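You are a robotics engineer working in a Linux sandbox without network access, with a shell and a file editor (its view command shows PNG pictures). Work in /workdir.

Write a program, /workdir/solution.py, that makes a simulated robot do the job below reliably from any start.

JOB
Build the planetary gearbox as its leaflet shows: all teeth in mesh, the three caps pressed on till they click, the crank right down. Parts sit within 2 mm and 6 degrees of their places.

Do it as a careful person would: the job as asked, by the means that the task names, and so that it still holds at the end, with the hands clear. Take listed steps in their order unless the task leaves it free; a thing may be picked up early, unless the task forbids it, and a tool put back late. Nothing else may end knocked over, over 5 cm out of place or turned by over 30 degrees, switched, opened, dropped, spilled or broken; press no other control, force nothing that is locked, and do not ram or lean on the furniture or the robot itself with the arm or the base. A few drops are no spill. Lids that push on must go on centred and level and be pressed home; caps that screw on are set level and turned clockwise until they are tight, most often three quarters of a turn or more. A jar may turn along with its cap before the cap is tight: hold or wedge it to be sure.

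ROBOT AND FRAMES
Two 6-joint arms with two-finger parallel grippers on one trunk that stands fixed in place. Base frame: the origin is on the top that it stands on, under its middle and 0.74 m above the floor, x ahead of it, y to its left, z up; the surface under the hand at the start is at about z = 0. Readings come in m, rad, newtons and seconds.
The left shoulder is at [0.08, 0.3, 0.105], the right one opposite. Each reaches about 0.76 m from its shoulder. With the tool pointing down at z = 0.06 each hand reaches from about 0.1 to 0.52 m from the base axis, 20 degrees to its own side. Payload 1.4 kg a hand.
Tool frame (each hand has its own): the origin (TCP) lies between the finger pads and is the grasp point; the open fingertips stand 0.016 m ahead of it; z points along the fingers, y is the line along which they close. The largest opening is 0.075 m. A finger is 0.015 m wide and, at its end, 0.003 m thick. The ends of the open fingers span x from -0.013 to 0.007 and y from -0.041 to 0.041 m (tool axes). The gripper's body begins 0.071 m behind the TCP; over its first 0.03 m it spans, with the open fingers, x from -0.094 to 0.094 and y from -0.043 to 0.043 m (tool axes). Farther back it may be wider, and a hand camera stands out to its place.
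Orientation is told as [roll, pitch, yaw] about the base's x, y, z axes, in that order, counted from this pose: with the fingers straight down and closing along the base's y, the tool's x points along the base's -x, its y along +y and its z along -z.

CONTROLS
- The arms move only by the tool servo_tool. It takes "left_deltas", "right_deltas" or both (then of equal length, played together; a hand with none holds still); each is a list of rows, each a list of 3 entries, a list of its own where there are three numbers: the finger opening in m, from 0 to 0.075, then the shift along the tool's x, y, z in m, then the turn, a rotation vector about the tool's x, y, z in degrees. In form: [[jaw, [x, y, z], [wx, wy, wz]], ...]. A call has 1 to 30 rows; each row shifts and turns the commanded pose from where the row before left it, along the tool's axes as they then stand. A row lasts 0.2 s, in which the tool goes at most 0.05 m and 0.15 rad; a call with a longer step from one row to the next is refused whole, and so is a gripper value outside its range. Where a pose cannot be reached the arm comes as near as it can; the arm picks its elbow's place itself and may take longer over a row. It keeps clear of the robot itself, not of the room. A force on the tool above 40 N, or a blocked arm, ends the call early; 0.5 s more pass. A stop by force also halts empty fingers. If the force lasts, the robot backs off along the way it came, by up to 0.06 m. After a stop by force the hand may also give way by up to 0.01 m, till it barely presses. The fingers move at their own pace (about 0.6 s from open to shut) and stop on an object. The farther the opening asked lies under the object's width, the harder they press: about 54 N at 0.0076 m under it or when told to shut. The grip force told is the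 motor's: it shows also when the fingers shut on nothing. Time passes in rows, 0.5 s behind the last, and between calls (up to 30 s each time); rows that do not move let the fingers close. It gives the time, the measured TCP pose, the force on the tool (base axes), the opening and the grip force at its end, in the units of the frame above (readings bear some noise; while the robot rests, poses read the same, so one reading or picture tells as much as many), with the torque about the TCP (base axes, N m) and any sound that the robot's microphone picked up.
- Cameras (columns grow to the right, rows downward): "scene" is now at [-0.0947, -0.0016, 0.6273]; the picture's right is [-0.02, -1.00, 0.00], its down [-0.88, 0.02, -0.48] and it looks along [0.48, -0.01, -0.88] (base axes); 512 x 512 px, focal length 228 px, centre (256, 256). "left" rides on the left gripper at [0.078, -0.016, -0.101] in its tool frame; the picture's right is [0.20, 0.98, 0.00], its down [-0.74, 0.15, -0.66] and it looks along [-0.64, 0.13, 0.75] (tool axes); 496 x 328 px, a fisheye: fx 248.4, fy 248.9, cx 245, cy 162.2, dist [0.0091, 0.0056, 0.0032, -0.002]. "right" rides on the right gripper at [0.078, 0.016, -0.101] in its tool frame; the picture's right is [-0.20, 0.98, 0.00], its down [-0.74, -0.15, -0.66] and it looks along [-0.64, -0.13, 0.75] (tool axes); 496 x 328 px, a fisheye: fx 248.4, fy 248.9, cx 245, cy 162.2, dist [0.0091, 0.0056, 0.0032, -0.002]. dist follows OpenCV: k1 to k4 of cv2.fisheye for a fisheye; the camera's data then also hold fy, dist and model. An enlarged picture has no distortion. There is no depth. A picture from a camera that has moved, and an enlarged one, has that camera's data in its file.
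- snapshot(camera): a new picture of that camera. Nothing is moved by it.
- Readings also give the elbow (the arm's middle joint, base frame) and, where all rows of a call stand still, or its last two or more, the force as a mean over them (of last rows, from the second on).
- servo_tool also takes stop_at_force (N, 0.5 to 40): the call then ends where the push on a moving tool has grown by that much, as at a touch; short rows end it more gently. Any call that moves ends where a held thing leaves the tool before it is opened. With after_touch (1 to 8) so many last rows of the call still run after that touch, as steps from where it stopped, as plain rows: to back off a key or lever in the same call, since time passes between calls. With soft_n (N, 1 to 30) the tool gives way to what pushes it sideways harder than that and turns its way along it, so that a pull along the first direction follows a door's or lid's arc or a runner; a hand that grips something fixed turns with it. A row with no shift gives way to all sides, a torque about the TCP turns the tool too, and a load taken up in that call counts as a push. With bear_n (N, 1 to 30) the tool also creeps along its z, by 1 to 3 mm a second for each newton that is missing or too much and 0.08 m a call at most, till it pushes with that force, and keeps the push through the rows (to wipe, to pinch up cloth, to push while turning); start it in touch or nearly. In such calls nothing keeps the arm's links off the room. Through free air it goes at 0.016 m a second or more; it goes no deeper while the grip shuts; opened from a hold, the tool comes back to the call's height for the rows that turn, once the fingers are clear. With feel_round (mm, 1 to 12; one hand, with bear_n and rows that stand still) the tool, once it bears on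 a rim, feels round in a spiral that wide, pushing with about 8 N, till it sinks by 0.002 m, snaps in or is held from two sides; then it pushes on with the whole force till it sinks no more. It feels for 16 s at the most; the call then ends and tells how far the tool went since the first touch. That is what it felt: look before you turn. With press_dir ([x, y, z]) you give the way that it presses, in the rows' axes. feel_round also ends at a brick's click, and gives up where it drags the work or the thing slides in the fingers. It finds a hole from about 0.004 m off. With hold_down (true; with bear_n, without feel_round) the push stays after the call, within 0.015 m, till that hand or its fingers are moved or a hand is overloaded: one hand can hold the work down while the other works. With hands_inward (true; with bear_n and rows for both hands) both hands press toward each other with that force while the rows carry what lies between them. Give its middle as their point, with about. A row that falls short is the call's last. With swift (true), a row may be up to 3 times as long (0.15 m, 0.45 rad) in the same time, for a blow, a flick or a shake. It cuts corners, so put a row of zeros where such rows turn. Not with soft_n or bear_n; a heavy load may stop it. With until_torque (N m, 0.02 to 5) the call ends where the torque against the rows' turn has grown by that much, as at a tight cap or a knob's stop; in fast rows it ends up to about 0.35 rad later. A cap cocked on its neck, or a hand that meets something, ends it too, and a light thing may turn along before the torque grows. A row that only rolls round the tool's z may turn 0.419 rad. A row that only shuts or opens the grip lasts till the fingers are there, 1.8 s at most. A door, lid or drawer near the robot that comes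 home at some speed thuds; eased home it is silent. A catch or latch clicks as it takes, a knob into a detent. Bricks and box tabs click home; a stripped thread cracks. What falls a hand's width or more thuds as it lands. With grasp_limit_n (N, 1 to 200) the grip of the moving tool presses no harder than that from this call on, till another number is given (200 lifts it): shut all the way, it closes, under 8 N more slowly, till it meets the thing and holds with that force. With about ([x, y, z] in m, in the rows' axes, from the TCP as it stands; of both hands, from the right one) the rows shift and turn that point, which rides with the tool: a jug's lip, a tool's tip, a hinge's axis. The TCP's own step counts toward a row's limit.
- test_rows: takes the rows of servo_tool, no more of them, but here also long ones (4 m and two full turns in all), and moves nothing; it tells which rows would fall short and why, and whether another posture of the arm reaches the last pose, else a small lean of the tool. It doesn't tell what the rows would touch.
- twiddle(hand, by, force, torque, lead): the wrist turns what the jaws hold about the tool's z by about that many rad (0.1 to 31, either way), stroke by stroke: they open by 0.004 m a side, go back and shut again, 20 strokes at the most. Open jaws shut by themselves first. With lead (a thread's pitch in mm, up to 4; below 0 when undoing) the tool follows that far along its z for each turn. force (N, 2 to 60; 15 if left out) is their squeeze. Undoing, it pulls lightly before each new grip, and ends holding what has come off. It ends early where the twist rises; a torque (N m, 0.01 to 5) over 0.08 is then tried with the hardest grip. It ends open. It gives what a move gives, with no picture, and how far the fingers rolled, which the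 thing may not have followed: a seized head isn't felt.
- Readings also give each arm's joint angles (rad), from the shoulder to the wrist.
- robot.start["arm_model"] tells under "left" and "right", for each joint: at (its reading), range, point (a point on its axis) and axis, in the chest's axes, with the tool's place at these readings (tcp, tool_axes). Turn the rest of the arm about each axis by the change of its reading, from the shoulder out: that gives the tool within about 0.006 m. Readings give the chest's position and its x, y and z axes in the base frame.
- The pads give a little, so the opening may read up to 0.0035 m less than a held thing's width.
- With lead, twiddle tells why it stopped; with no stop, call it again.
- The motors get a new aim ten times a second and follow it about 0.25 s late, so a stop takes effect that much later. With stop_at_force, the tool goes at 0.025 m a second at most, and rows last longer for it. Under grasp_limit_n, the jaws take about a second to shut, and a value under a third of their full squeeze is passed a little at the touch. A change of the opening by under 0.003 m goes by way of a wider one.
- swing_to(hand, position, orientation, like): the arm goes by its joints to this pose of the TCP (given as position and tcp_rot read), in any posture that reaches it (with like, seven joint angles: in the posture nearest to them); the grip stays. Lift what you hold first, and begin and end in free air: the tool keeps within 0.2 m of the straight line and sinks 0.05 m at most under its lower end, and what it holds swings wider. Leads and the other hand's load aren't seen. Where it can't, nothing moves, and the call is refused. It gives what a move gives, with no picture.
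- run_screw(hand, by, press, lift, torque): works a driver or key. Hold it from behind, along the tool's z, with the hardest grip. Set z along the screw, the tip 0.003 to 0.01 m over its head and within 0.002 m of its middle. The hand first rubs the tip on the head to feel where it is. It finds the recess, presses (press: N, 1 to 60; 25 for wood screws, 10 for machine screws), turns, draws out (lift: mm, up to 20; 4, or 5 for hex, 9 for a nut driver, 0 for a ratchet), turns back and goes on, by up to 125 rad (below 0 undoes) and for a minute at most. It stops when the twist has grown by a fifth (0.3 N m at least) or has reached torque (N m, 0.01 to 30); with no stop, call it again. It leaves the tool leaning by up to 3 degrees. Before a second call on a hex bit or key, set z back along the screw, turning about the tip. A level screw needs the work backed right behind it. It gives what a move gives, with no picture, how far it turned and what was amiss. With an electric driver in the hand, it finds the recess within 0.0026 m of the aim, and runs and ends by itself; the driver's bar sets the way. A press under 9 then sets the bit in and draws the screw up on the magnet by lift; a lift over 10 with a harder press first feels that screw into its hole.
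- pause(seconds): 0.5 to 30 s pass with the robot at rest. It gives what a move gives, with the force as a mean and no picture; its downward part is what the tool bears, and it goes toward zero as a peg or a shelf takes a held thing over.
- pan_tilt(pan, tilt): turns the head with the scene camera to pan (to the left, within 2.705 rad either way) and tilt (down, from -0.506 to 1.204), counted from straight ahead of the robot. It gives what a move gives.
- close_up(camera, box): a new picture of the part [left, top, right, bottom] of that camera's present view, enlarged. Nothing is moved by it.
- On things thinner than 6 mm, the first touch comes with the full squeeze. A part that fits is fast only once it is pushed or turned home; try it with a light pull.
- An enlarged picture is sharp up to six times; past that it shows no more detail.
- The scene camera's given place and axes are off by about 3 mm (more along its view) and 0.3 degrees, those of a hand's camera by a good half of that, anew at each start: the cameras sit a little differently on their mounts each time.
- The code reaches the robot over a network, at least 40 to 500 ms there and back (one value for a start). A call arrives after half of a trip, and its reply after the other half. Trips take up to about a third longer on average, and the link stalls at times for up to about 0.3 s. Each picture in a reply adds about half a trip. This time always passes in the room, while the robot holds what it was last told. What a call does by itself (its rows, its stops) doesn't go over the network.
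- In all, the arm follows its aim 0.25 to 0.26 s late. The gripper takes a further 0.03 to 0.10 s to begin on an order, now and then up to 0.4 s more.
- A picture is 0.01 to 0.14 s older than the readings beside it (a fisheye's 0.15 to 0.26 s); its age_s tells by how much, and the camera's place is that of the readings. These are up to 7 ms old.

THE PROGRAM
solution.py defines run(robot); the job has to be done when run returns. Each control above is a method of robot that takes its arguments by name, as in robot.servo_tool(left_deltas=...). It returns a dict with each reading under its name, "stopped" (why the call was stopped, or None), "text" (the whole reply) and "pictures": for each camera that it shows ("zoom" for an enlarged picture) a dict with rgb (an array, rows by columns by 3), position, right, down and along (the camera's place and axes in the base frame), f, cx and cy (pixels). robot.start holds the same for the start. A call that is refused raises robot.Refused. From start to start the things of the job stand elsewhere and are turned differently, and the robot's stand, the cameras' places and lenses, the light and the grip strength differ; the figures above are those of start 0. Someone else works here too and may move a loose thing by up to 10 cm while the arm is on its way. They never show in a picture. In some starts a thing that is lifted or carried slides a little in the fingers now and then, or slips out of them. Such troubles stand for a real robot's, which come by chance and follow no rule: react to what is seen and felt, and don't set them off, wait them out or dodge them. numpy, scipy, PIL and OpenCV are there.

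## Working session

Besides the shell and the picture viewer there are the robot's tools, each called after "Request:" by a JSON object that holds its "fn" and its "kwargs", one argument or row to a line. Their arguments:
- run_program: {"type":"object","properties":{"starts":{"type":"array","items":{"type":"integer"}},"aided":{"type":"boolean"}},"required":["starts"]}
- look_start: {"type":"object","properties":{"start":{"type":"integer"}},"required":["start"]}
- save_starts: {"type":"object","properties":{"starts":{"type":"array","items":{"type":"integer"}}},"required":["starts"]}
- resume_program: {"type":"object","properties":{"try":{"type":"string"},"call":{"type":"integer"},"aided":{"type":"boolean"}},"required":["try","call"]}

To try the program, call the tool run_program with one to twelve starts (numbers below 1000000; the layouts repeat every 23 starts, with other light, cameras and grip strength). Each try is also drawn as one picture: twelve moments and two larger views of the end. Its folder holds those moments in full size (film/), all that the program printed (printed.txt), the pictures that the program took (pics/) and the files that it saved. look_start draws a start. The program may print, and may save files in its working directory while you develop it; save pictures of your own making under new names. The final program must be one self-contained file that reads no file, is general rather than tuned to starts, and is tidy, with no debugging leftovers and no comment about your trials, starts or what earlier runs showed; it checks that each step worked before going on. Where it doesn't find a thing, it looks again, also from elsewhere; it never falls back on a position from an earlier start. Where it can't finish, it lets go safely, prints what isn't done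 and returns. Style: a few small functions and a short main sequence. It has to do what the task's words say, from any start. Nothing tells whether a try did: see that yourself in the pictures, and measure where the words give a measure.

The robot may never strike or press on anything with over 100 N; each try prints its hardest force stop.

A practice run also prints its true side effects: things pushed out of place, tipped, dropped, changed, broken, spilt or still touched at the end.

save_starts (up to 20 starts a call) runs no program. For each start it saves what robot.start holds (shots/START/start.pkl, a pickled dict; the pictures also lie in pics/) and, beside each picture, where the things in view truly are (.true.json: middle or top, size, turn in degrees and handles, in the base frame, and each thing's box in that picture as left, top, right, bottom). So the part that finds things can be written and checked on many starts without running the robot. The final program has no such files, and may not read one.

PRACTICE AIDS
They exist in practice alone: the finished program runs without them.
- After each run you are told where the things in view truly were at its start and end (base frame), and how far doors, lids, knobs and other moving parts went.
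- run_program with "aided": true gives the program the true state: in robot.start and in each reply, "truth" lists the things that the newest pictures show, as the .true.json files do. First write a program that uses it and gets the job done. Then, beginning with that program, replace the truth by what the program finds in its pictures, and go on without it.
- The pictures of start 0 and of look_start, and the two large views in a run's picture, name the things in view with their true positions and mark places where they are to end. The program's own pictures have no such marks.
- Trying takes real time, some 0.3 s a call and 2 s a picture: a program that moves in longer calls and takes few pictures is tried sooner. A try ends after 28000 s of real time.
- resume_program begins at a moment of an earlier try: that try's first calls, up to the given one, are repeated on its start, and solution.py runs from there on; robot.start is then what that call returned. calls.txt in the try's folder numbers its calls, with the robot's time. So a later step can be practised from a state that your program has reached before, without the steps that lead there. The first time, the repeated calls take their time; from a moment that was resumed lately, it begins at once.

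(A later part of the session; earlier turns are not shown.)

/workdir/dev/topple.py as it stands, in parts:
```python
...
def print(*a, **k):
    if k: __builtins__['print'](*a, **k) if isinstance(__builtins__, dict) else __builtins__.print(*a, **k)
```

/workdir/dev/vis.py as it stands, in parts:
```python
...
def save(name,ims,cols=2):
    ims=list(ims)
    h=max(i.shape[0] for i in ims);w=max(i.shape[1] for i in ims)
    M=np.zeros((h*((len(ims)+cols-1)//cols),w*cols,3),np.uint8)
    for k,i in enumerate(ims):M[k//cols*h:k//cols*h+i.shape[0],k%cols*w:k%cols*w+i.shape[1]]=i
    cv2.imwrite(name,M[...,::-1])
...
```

```bash
cd /workdir && ls runs | tail -15 && ls runs/049_start64 && cat runs/049_start64/printed.txt | head -60 && wc -l solution.py
```

```text
048_start338
048_start361
048_start384
049_start253
049_start254
049_start255
049_start256
049_start58
049_start62
049_start63
049_start64
049_start65
049_start66
049_start67
049_start68
calls.txt
film
film.png
pics
printed.txt
solution.py
Fitting the bearing: the bearing is not where it was.
The gearbox is built.
1656 solution.py
```

View /workdir/runs/049_start64/film.png

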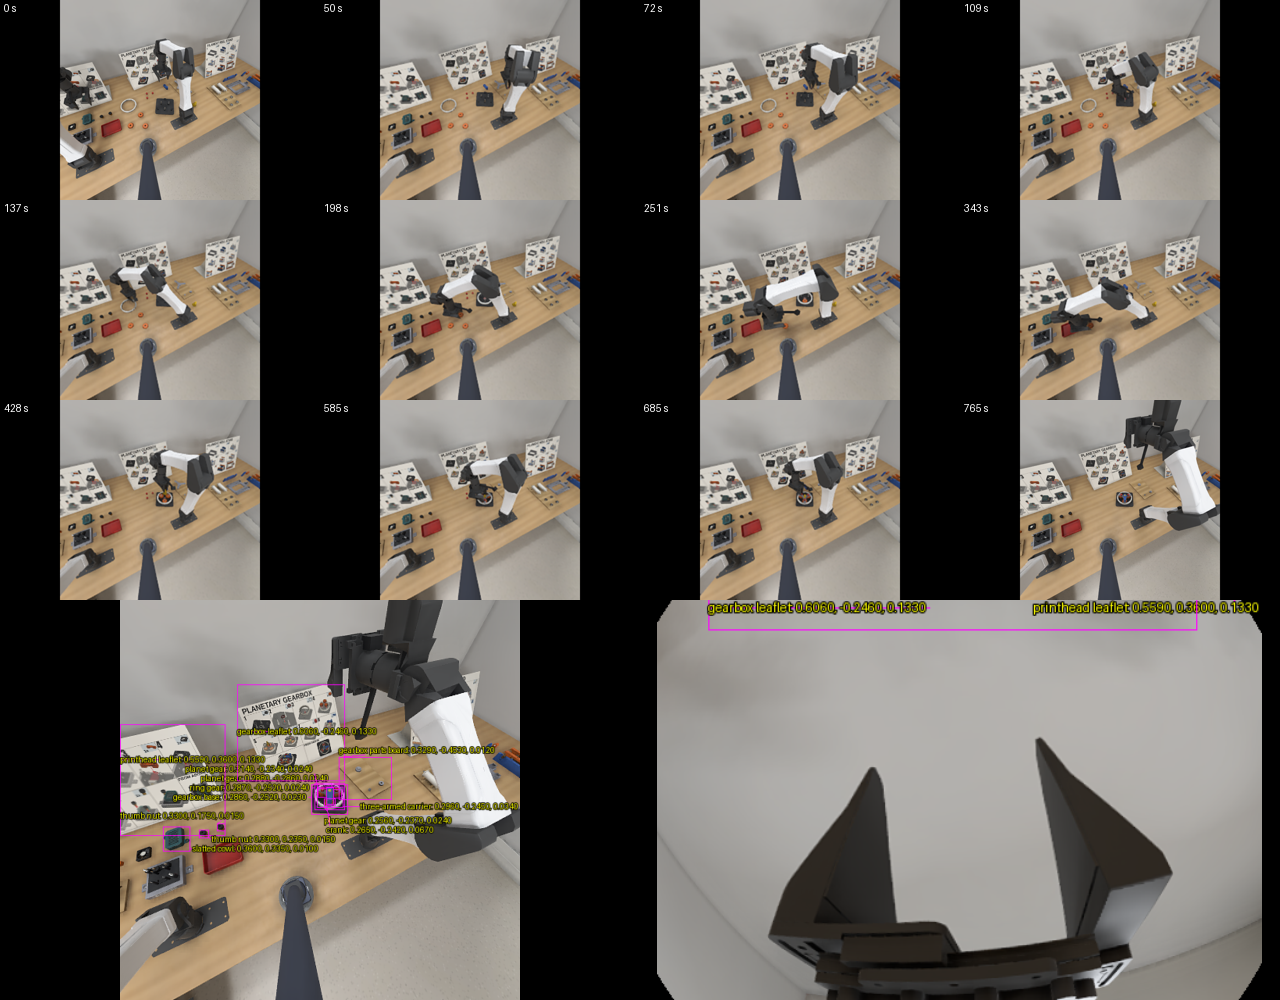

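```bash
cd /workdir && head -50 runs/049_start64/calls.txt | cut -c1-220; ls runs/049_start64/pics | head -60; ls runs/049_start64/film
```

```text
1 0.1 s close_up
2 0.2 s close_up
3 2.1 s servo_tool
4 6.8 s servo_tool
5 8.6 s servo_tool
6 13.4 s servo_tool
7 13.4 s close_up
8 13.5 s close_up
9 13.6 s close_up
10 13.7 s close_up
11 13.8 s close_up
12 13.9 s close_up
13 13.9 s close_up
14 14.0 s close_up
15 14.1 s close_up
16 14.2 s close_up
17 33.2 s servo_tool
18 35.2 s servo_tool
19 36.3 s pause
20 36.3 s close_up
21 38.5 s servo_tool
22 39.6 s pause
23 39.6 s close_up
24 41.0 s servo_tool
25 42.0 s pause
26 42.1 s close_up
27 43.5 s servo_tool
28 44.5 s pause
29 44.6 s close_up
30 46.5 s servo_tool
31 48.1 s servo_tool
32 49.9 s servo_tool
33 50.9 s pause
34 51.0 s close_up
35 56.0 s servo_tool
36 57.0 s pause
37 57.1 s close_up
38 57.4 s close_up
39 60.0 s servo_tool
40 61.1 s pause
41 61.1 s close_up
42 64.8 s servo_tool
43 66.8 s servo_tool
44 66.8 s close_up
45 66.9 s close_up
46 67.0 s close_up
47 67.1 s close_up
48 67.2 s close_up
49 67.3 s close_up
50 67.4 s close_up
000_left.json
000_left.png
000_right.json
000_right.png
000_scene.json
000_scene.png
001_zoom.json
001_zoom.png
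002_zoom.json
002_zoom.png
009_zoom.json
009_zoom.png
010_zoom.json
010_zoom.png
011_zoom.json
011_zoom.png
012_zoom.json
012_zoom.png
013_zoom.json
013_zoom.png
014_zoom.json
014_zoom.png
015_zoom.json
015_zoom.png
016_zoom.json
016_zoom.png
017_zoom.json
017_zoom.png
018_zoom.json
018_zoom.png
023_zoom.json
023_zoom.png
027_zoom.json
027_zoom.png
030_zoom.json
030_zoom.png
034_zoom.json
034_zoom.png
040_zoom.json
040_zoom.png
044_zoom.json
044_zoom.png
045_zoom.json
045_zoom.png
049_zoom.json
049_zoom.png
053_zoom.json
053_zoom.png
054_zoom.json
054_zoom.png
055_zoom.json
055_zoom.png
056_zoom.json
056_zoom.png
057_zoom.json
057_zoom.png
058_zoom.json
058_zoom.png
059_zoom.json
059_zoom.png
00_0s.png
01_50s.png
02_72s.png
03_109s.png
04_137s.png
05_198s.png
06_251s.png
07_343s.png
08_428s.png
09_585s.png
10_685s.png
11_765s.png
```

```bash
cd /workdir && grep -n "^def \|^class \|    def " solution.py | head -200
```

```text
16:class Trouble(Exception):
22:def frame(p=(0, 0, 0), R=np.eye(3)):
28:def turn(vector):
32:def rx(a):
36:def ry(a):
40:def rz(a):
44:def raised(T, height):
48:def apply(T, points):
52:def bottom(T, points):
56:def twist(T):
60:def untwist(v):
64:def between(A, B):
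69:def moved(T, step):
73:def tilt(T):
77:def yaw(T):
81:def wrap(a, period=TAU):
85:def unit(v):
91:class Mesh:
95:    def __init__(self, lofts, creases=True, glare=256):
110:    def scatter(self, count):
117:    def facing(self, T):
121:    def hides(self, T, points):
131:    def outline(self, pose, view, others=(), count=700):
153:def arc(radius, first, last, count, at=(0, 0)):
158:def loft(sections):
163:def lathe(profile, sides=48, at=(0, 0)):
167:def solid(*sections):
172:def mirrored(*half):
176:def around(piece, count, first=0.0):
180:def teeth(count, full, thin, low):
185:def base_mesh():
196:def bearing_mesh():
201:def ring_mesh():
206:def planet_mesh():
211:def sun_mesh():
218:def carrier_mesh():
225:def cap_mesh():
229:def crank_mesh():
241:def finger_mesh(gap):
254:def pinches(point, count, depth, width, headings=(0,), first=0.0, spare=0):
259:class Kind:
262:    def __init__(self, name, mesh, colour, repeats, holds, most_tilt=90, peg=0.0, rest_tilt=0.0):
270:    def spins(self, step):
292:class Part:
295:    def __init__(self, kind, pose):
299:    def points(self):
303:    def middle(self):
313:def camera_pose(picture):
318:def hues(rgb):
323:class View:
326:    def __init__(self, picture, pose, cast=0.0):
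332:    def inverse(self):
335:    def pixels(self, seen):
338:    def project(self, pose, points):
341:    def covers(self, uv, margin=0):
344:    def sample(self, uv):
347:    def edges_near(self, uv, normals, reach, glare):
363:class Match:
366:    def __init__(self, view, pose, points, normals, reach, glare):
370:    def equations(self, pose, spread):
382:def fit(mesh, guess, views, others=(), reaches=NEAR_REACHES, doubt=(0.02, 0.02, 0.02, 0.2, 0.2, 0.2)):
400:def slide(mesh, guess, view, others, distance, level=False):
419:def cells_at(places):
423:def blank(mask, places):
429:def colour_cast(rgb, wood=LIT_WOOD):
438:class Plan:
441:    def __init__(self, view):
454:    def blobs(self, kind):
472:def attitudes(kind):
480:def shadow(points, eye):
485:def cover(kind, attitude, floor, eye, spot, mask):
500:def surest_first(fits):
504:def explain(kind, view, blob, others, floor):
521:def find(kind, plan, others=(), floor=0.0):
537:def forward(foot, q):
545:def backward(foot, T):
559:def jacobian(foot, q, point):
581:def clearance(tool, width, opening, points):
591:def eased(*counts):
596:class Arm:
599:    def __init__(self, robot, side):
612:    def tool(self):
615:    def pose(self, q):
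618:    def note(self, reply):
624:    def motion(self, point):
627:    def solve(self, tool):
630:    def joints(self, tool, pivot=None):
639:    def lookout(self, tool, height, backing=True):
650:    def rows(self, path):
655:    def room(self, q, opening):
663:    def play(self, aims):
678:    def follow(self, path, free=True):
688:    def bend(self, *stations):
693:    def move(self, goal, pace=0.015, free=True):
698:    def settle(self, goal, tolerance):
705:    def trim_wrist(self, change, tolerance):
717:    def dip(self, point, depth):
722:    def nudge(self, point, shift):
727:    def bear(self, point, force, wiggle=0.0):
734:    def get_clear(self):
742:    def rise(self):
748:    def polar(self, tool):
754:    def route(self, stations):
761:    def detours(self, first, last):
768:    def sweep(self, goal, obstacles):
779:    def set_jaw(self, opening):
783:    def picture(self, points, margin):
798:    def look(self, points, margin):
801:    def fingers(self):
804:    def find_own_fingers(self):
813:    def learn_from(self, part):
840:class Bench:
843:    def __init__(self, robot):
849:    def begin_step(self):
855:    def assembly(self):
858:    def gears(self, kind):
861:    def obstacles(self, but=None):
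865:    def travel(self, arm, tool):
873:    def park(self, arm, variant=0):
888:    def approach(self, arm, tool):
892:    def panorama(self):
905:    def survey(self, steps):
916:    def find_base(self, plan):
927:    def read(self, plan, steps):
949:    def visits(self, part):
953:    def nearest(self, kind):
958:    def is_new(self, part, view, but=None):
967:    def unknown_things(self, plan):
975:    def map_clutter(self, plan):
990:    def put_base(self, pose):
995:    def screens(self, arm, part, also=()):
1000:    def track(self, arm, part, view, within, also=()):
1017:    def follow_base(self, arm, view, within, also=()):
1033:    def see_base(self, arm, within, also):
1037:    def see_fitted(self, arm, kind, also):
1049:def levelled(part, view, floor):
1056:def lay_flat(part, view):
1063:def lift_if_in_line(part, view, seat):
1075:def bearing_of(pose):
1079:class Step:
1083:    def __init__(self, kind, height, gates, let_go=0.0, post=frame(), presses=()):
1088:    def places(self, bench):
1091:        def fitted(kind):
1108:    def nearest_place(self, bench, pose):
1111:    def miss(self, bench, part):
1135:def grasps(part):
1153:def strain(arm, tool, width, opening, obstacles, span=(0, 0.012)):
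1170:def nearby(points, pose):
1174:def ways_to_take(bench, part, obstacles, inertia=1):
1193:def direct_move(bench, ways, step, obstacles, limit=CRAMPED):
1208:def vacant_spots(bench, part, arm):
1221:def ways_to_right(part, takes):
1235:def laid_down(kind, move, attitude, where, obstacles):
1243:def detour_move(bench, part, takes, step):
1258:    def whole_cost(move):
1270:def best_move(bench, part, step, inertia):
1281:def spot(bench, arm, part):
1297:def go_to(bench, part, step):
1316:def take(bench, arm, part, grasp):
1338:def way_from_body(base):
1345:def make_room(bench):
1364:class Hold:
1368:    def __init__(self, bench, arm, part, grasp, in_hand):
1374:    def lift(self):
1379:    def is_lost(self):
1382:    def check(self):
1388:    def point(self):
1391:    def ways(self):
1394:    def tool_for(self, pose):
1397:    def miss(self, place):
1401:    def see_part(self, swing=TAU):
1412:    def see_both(self, within=6 * MM):
1418:    def let_go(self, opening):
1430:def put_down(hold, step):
1445:def bring(hold, step, goal):
1464:def take_aim(hold, gate, tolerance):
1484:def thread(hold, gate, tolerance):
1486:    def entered():
1503:def lower(hold, place, forces):
1515:def rest_crank(hold, place, force):
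1523:def seat(hold, step):
1542:def inspect(bench, arm, part, step):
1558:def is_threaded(hold, step):
1568:def deliver(hold, step):
1589:def fetch(bench, step):
1601:def finish(hold, step):
1611:def attempt(bench, step):
1622:def accomplish(bench, steps):
1639:def withdraw(bench, steps):
1649:def run(robot):
```

```bash
cd /workdir && sed -n 1275,1656p solution.py
```

```text
# ---------------------------------------------------------------- taking a part

STEADY = 12 * DEG


def spot(bench, arm, part):
    """Finds a loose part under the hand."""
    for margin in (0.025, 0.12):
        plan = Plan(arm.look(part.points, margin))
        fits = find(part.kind, plan, bench.screens(arm, part), part.points[:, 2].min())
        found = [new for new in (Part(part.kind, f.pose) for f in fits) if bench.is_new(new, plan.view, part)]
        if found:
            new = min(found, key=lambda new: norm(new.middle - part.middle))
            part.anchor = part.anchor if norm(new.middle - part.middle) < UNMOVED else None
            part.pose = new.pose
            if part.anchor is not None:
                part.pose = arm.learn_from(part)
            return
    raise Trouble(f"the {part.kind.name} is gone")


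def go_to(bench, part, step):
    """Brings the best arm above a part and gives the move, planned on what its hand camera sees."""
    arm = None
    bench.sought.append(part.middle)
    for inertia in (1, 1, 4, 12, 30):
        move = best_move(bench, part, step, inertia)
        tool = part.pose @ move.grasp.pose
        way = between(move.arm.tool, move.arm.lookout(tool, TRAVEL_HEIGHT))
        if move.arm is arm and norm(way[:2]) < 0.04 and abs(way[5]) < 0.6:
            return move
        arm, move.arm.jaw, move.arm.height = move.arm, OPEN, TRAVEL_HEIGHT
        bench.tried.append((arm, tool))
        bench.approach(arm, tool)
        spot(bench, arm, part)
        bench.tried.pop()
    bench.tried.append((arm, tool))
    raise Trouble(f"no hand gets above the {part.kind.name}")


def take(bench, arm, part, grasp):
    """Steers the open fingers round a part and grips it."""
    arm.jaw, planned, target = grasp.width + SPREAD, part.pose, part.pose @ grasp.pose
    bench.tried.append((arm, target))
    above = part.points[:, 2].max() - target[2, 3] + 0.022
    for height, tolerance in ((above, 2.5 * MM), (0, max(0.9 * MM, 0.05 * part.kind.radius))):
        for _ in range(4):
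            arm.settle(raised(target, height), 0.7 * tolerance)
            if arm.tool[2, 3] > target[2, 3] + height + 8 * MM:
                raise Trouble(f"the hand does not get down to the {part.kind.name}")
            part.pose = bench.track(arm, part, arm.look(part.points, 8 * MM), 8 * MM)
            if tilt(inv(planned) @ part.pose) > STEADY:
                raise Trouble(f"the {part.kind.name} has tipped")
            target = part.pose @ rz(yaw(inv(part.pose) @ planned)) @ grasp.pose
            if norm(between(arm.tool, raised(target, height))[:3]) < min(1.3 * tolerance, height + 1.3 * MM):
                break
    bench.loose.remove(part)
    bench.hold, part.anchor, arm.clicked = Hold(bench, arm, part, grasp, inv(target) @ part.pose), None, False
    arm.set_jaw(grasp.width - 8 * MM)
    bench.hold.check()


def way_from_body(base):
    """The shift that the base needs if it stands so near the robot's body that the ring would not get past that."""
    ways = base.middle + 0.03 * UP - BODY_BALLS[:, :3]
    gaps = norm(ways, axis=1) - BODY_BALLS[:, 3] - RING.radius
    return 0.03 * unit(ways[gaps.argmin()] * (1, 1, 0)) * (gaps.min() < 0)


def make_room(bench):
    """Draws the base away from the robot's body by one of its posts; the loose parts are then to be sought anew."""
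    base, moves = bench.base, ways_to_take(bench, bench.base, bench.obstacles(bench.base))
    if not moves:
        raise Trouble("no way to take hold of the base")
    arm, grasp = moves[0].arm, moves[0].grasp
    arm.jaw, arm.height = OPEN / 2, TRAVEL_HEIGHT
    bench.approach(arm, base.pose @ grasp.pose)
    for within, height in ((0.05, 0.022), (6 * MM, 0)):
        bench.see_base(arm, within, [])
        arm.settle(raised(base.pose @ grasp.pose, height), 2 * MM)
    arm.set_jaw(grasp.width - 3 * MM)
    try:
        arm.move(frame(way_from_body(base)) @ arm.tool, 2 * MM, free=False)
    finally:
        arm.set_jaw(OPEN / 2)
    bench.loose = []


class Hold:
    """A part in a hand, with the number of tries left to fit it from this grip.
    It is carried so high that it stays clear of the assembly even if it swings down between the fingertips."""

    def __init__(self, bench, arm, part, grasp, in_hand):
        self.bench, self.arm, self.part, self.width, self.in_hand = bench, arm, part, grasp.width, in_hand
        self.tries = 2 if grasp.cost < CRAMPED else 0
        overhang = norm(apply(inv(FINGERTIPS) @ in_hand, part.kind.points)[:, ::2], axis=1).max()
        arm.height = max(TRAVEL_HEIGHT, 0.082 + overhang)

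    def lift(self):
        self.arm.move(raised(self.arm.tool, 0.014), 4 * MM, free=False)
        self.arm.rise()
        self.check()

    def is_lost(self):
        return self.arm.gap < self.width - 5.5 * MM

    def check(self):
        self.part.pose = self.arm.tool @ self.in_hand
        if self.is_lost():
            raise Trouble(f"the {self.part.kind.name} is not in the hand")

    @property
    def point(self):
        return (self.arm.tool @ self.in_hand)[:3, 3]

    def ways(self):
        return [Move(0, self.arm, Grasp(inv(self.in_hand), self.width, 0))]

    def tool_for(self, pose):
        return pose @ inv(self.in_hand)

    def miss(self, place):
        """Shift and turn of the part from a place on the base."""
        return twist(inv(self.bench.base.pose @ place) @ self.part.pose)

    def see_part(self, swing=TAU):
        """Measures the part in the hand, where it may have swung by some angle at most."""
        arm, part, before = self.arm, self.part, self.in_hand
        self.check()
        seen = self.bench.track(arm, part, arm.look(part.points, 10 * MM), 6 * MM)
        spin = yaw(inv(part.pose) @ seen)
        part.pose = seen @ rz(wrap(spin, part.kind.pitch) - spin)
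        self.in_hand = inv(arm.tool) @ part.pose
        if tilt(inv(before) @ self.in_hand) > swing:
            raise Trouble(f"the {part.kind.name} has swung in the fingers")

    def see_both(self, within=6 * MM):
        """Measures the part in the hand and the base under it."""
        self.see_part(STEADY)
        self.bench.see_base(self.arm, within, [self.part])
        self.check()

    def let_go(self, opening):
        self.bench.hold = None
        self.bench.loose.append(self.part)
        self.arm.set_jaw(self.width + opening)
        self.arm.move(raised(self.arm.tool, 0.012), 5 * MM, free=False)


# ---------------------------------------------------------------- putting it in its place

ENTERED = 1.3 * MM


def put_down(hold, step):
    """Lowers the held part till the table holds it back, to be taken anew."""
    arm, goal = hold.arm, detour_move(hold.bench, hold.part, hold.ways(), step).goal
    hold.bench.approach(arm, hold.tool_for(goal))
    with suppress(Trouble):
        hold.see_part()
    for height in np.array([52, 41, 30, 19, 8, -3]) * MM:
        tool = hold.tool_for(raised(goal, height))
        arm.move(tool, 0.015 if height > 0.05 else 3 * MM, free=False)
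        if arm.tool[2, 3] > tool[2, 3] + 7 * MM and height < 0.05:
            break
    hold.check()
    hold.let_go(SPREAD)


def bring(hold, step, goal):
    """Carries the held part over the base, the crank at first beside the hexagon that it would hide; gives the
    part's place on the base, in step with the teeth as they now stand."""
    bench, arm = hold.bench, hold.arm
    place = inv(bench.base.pose) @ goal
    tool = hold.tool_for(goal) @ frame((0, 0.028 * arm.sign * (step.kind is CRANK), 0))
    bench.approach(arm, tool)
    if arm.height > 0.13:
        hold.see_part(STEADY)
        arm.move(arm.lookout(tool, max(TRAVEL_HEIGHT, 0.07 + tool[2, 3] - goal[2, 3])))
    hold.see_both(0.05)
    if step.meets:
        bench.see_fitted(arm, step.meets, [hold.part])
    place = inv(bench.base.pose) @ step.nearest_place(bench, bench.base.pose @ place)
    arm.move(hold.tool_for(raised(bench.base.pose @ place, step.entry + 0.01)))
    hold.see_both()
    return place


def take_aim(hold, gate, tolerance):
    """Hovers just above a gate, so that a dip of the shoulder leads into it."""
    bench, arm, kind = hold.bench, hold.arm, hold.part.kind
    for k in range(7):
        miss = hold.miss(gate)
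        if miss[2] < -ENTERED:
            return
        slant = norm(miss[3:5])
        if 0.6 * MM + slant * kind.radius < miss[2] < 7 * MM and norm(miss[:2]) < 3.5 * MM and slant < 1.5 * DEG:
            J, spin = arm.motion(hold.point), -miss[5] * (kind.repeats and abs(miss[5]) > 0.7 * DEG)
            way = (bench.base.pose @ gate)[:3, 3] - hold.point - spin * J[:3, 5]
            wrist = solve(J[:3, [1, 3, 4]], way)[1:]
            if norm(J[:2, 3:5] @ wrist) < tolerance * (1 + k / 6) and not spin:
                return
            arm.trim_wrist(np.r_[wrist, spin], np.r_[0.65 * tolerance / norm(J[:2, 3:5], axis=0), 5e-3])
        else:
            arm.settle(hold.tool_for(bench.base.pose @ raised(gate, 4 * MM)), 1.8 * MM)
        hold.see_both()


def thread(hold, gate, tolerance):
    """Dips the held part through a gate; where it meets the rim it is rocked, then lifted and aimed a little aside."""
    def entered():
        hold.see_both()
        return hold.miss(gate)[2] < -ENTERED

    for k in range(7):
        take_aim(hold, gate @ frame(apply(rz(2.4 * k), (0.3 * MM * np.sqrt(max(0, k - 1)), 0, 0))), tolerance)
        hold.arm.dip(hold.point, hold.miss(gate)[2] + 4 * MM)
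        if entered():
            return
        hold.arm.bear(hold.point, 5, 0.02)
        if entered():
            return
        hold.arm.dip(hold.point, -4 * MM)
        hold.see_both()
    raise Trouble(f"the {hold.part.kind.name} does not go in")


def lower(hold, place, forces):
    """Slides the held part down to a place, rocking it where it sticks."""
    for force in forces:
        miss = hold.miss(place)
        if miss[2] < MM and norm(miss[:2]) < 1.3 * MM:
            break
        if force and miss[2] > MM:
            hold.arm.bear(hold.point, force, 0.018)
        hold.arm.move(hold.tool_for(hold.bench.base.pose @ raised(place, -1.5 * MM)), 2 * MM, free=False)
        hold.see_both()


def rest_crank(hold, place, force):
    """Leans the crank onto the cap under it, as its knob would, presses it down and draws its hub back to the axis."""
    arm = hold.arm
    arm.move(hold.tool_for(hold.bench.base.pose @ place @ frame((-2 * MM, 0, 0)) @ ry(4.5 * DEG)), MM, free=False)
    arm.bear(hold.point, force)
    arm.nudge(hold.point, -3.5 * MM * hold.part.pose[:2, 0])


def seat(hold, step):
    """Lowers a part that has entered, presses it ever harder till it clicks if it needs that, and lets go.
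    The crank takes the sun along and is turned over a cap."""
    bench, arm = hold.bench, hold.arm
    if step.kind is CRANK:
        bench.gears(SUN)[0].pose = bench.base.pose @ SUN_STEP.seat @ rz(TAU / 4)
    place = inv(bench.base.pose) @ step.nearest_place(bench, hold.part.pose)
    try:
        lower(hold, raised(place, step.let_go), (0,) if step.kind is CAP else (0, 5, 8))
        for force in step.presses:
            if step.kind is CRANK:
                rest_crank(hold, place, force)
            elif not arm.clicked:
                arm.bear(hold.point, force)
    finally:
        hold.let_go(RELEASE)
    hold.part.pose = raised(hold.part.pose, -step.let_go)


def inspect(bench, arm, part, step):
    """Whether a part that was let go sits in its place; if so, it counts as fitted from now on."""
    on_base, top = inv(bench.base.pose) @ part.pose, max(p.points[:, 2].max() for p in [part, *bench.assembly()])
    arm.move(raised(arm.tool, max(0, top + 0.022 - arm.tool[2, 3])))
    arm.set_jaw(OPEN)
    bench.see_base(arm, 6 * MM, [part])
    part.pose = bench.base.pose @ on_base
    part.pose = bench.track(arm, part, arm.look(part.points, 14 * MM), 8 * MM)
    miss = step.miss(bench, part)
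    aside, height, slant = (4, 4, 7) if arm.clicked else (1.8, 1.6, 5.5 if part.kind in (SUN, CRANK) else 3.5)
    if norm(miss[:2]) < aside * MM and miss[2] < height * MM and norm(miss[3:5]) < slant * DEG:
        bench.loose.remove(part)
        bench.fitted.append(part)
    return part in bench.fitted


def is_threaded(hold, step):
    """Whether a part that has to be pressed home is on its post already, so that it must not be pulled at."""
    hold.check()
    if not step.presses or norm(step.miss(hold.bench, hold.part)[:2]) > 0.015:
        return False
    hold.see_both(0.015)
    miss = step.miss(hold.bench, hold.part)
    return norm(miss[:2]) < 2.5 * MM and miss[2] < step.entry - ENTERED


def deliver(hold, step):
    """Threads the held part into its place; where that cannot be done from this grip, it is put down instead."""
    hold.lift()
    if hold.tries:
        hold.tries -= 1
        hold.see_part()
        move = direct_move(hold.bench, hold.ways(), step, hold.bench.obstacles(), np.inf)
        if move:
            place = bring(hold, step, move.goal)
            for height, tolerance in step.gates:
                thread(hold, raised(place, height), tolerance)
            return True
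    put_down(hold, step)
    return False


# ---------------------------------------------------------------- the job

ATTEMPTS = 12


def fetch(bench, step):
    """Takes the part for a step; false if it proves to sit in its place already."""
    part = bench.nearest(step.kind)
    move = go_to(bench, part, step)
    if norm(step.miss(bench, part)[:2]) < 0.03:
        bench.see_base(move.arm, 0.05, [part])
        if inspect(bench, move.arm, part, step):
            return False
    take(bench, move.arm, part, move.grasp)
    return True


def finish(hold, step):
    """Seats a threaded part and tells whether it sits. In doubt it gets a second look from higher up."""
    with suppress(Trouble):
        seat(hold, step)
        if inspect(hold.bench, hold.arm, hold.part, step):
            return True
    hold.arm.rise()
    return inspect(hold.bench, hold.arm, hold.part, step)


def attempt(bench, step):
    """One go at a step; true if its part now sits in its place."""
    if not (bench.fitted or bench.hold) and bench.setbacks < 3 and way_from_body(bench.base).any():
        make_room(bench)
        return False
    if not bench.hold and not fetch(bench, step):
        return True
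    hold = bench.hold
    return (is_threaded(hold, step) or deliver(hold, step)) and finish(hold, step)


def accomplish(bench, steps):
    """Works at the first of the steps till its part sits. After any trouble the loose parts are sought anew."""
    bench.begin_step()
    troubled = False
    for _ in range(ATTEMPTS):
        try:
            if troubled or not bench.nearest(steps[0].kind):
                bench.survey(steps)
            troubled = False
            if attempt(bench, steps[0]):
                return True
        except (Trouble, bench.robot.Refused) as trouble:
            print(f"Fitting the {steps[0].kind.name}: {trouble}.")
            bench.setbacks, troubled = bench.setbacks + 1, True
    return False


def withdraw(bench, steps):
    """Puts down what is still held and takes the hands clear."""
    if bench.hold and not bench.hold.is_lost():
        with suppress(Trouble, bench.robot.Refused):
            put_down(bench.hold, steps[0])
    for arm in bench.arms:
        with suppress(Trouble, bench.robot.Refused):
            bench.park(arm)


def run(robot):
    bench, steps = Bench(robot), list(STEPS)
    for arm in bench.arms:
        arm.find_own_fingers()
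    while steps and accomplish(bench, steps):
        steps.pop(0)
    withdraw(bench, steps)
    print("Not fitted: " + ", ".join(step.kind.name for step in steps) if steps else "The gearbox is built.")
```

```bash
cd /workdir && python3 -c "
from PIL import Image, ImageDraw
import glob,os
names=['000_scene','009_zoom','023_zoom','027_zoom','030_zoom','034_zoom','040_zoom','044_zoom']
ims=[Image.open(f'runs/049_start64/pics/{n}.png').convert('RGB').resize((380,380)) for n in names]
fs=[Image.open(f'runs/049_start64/film/{n}.png').convert('RGB') for n in ['00_0s','01_50s','02_72s','03_109s']]
print(fs[0].size)
fs=[f.crop((f.width*0.25,f.height*0.3,f.width*0.75,f.height*0.8)).resize((380,380)) for f in fs]
W=Image.new('RGB',(380*4,380*3))
for i,im in enumerate(ims+fs):
    ImageDraw.Draw(im).text((4,4),(names+['0s','50s','72s','109s'])[i],fill=(255,0,0))
    W.paste(im,(380*(i%4),380*(i//4)))
W.save('/tmp/s64.png')
"
```

```text
(640, 400)
```

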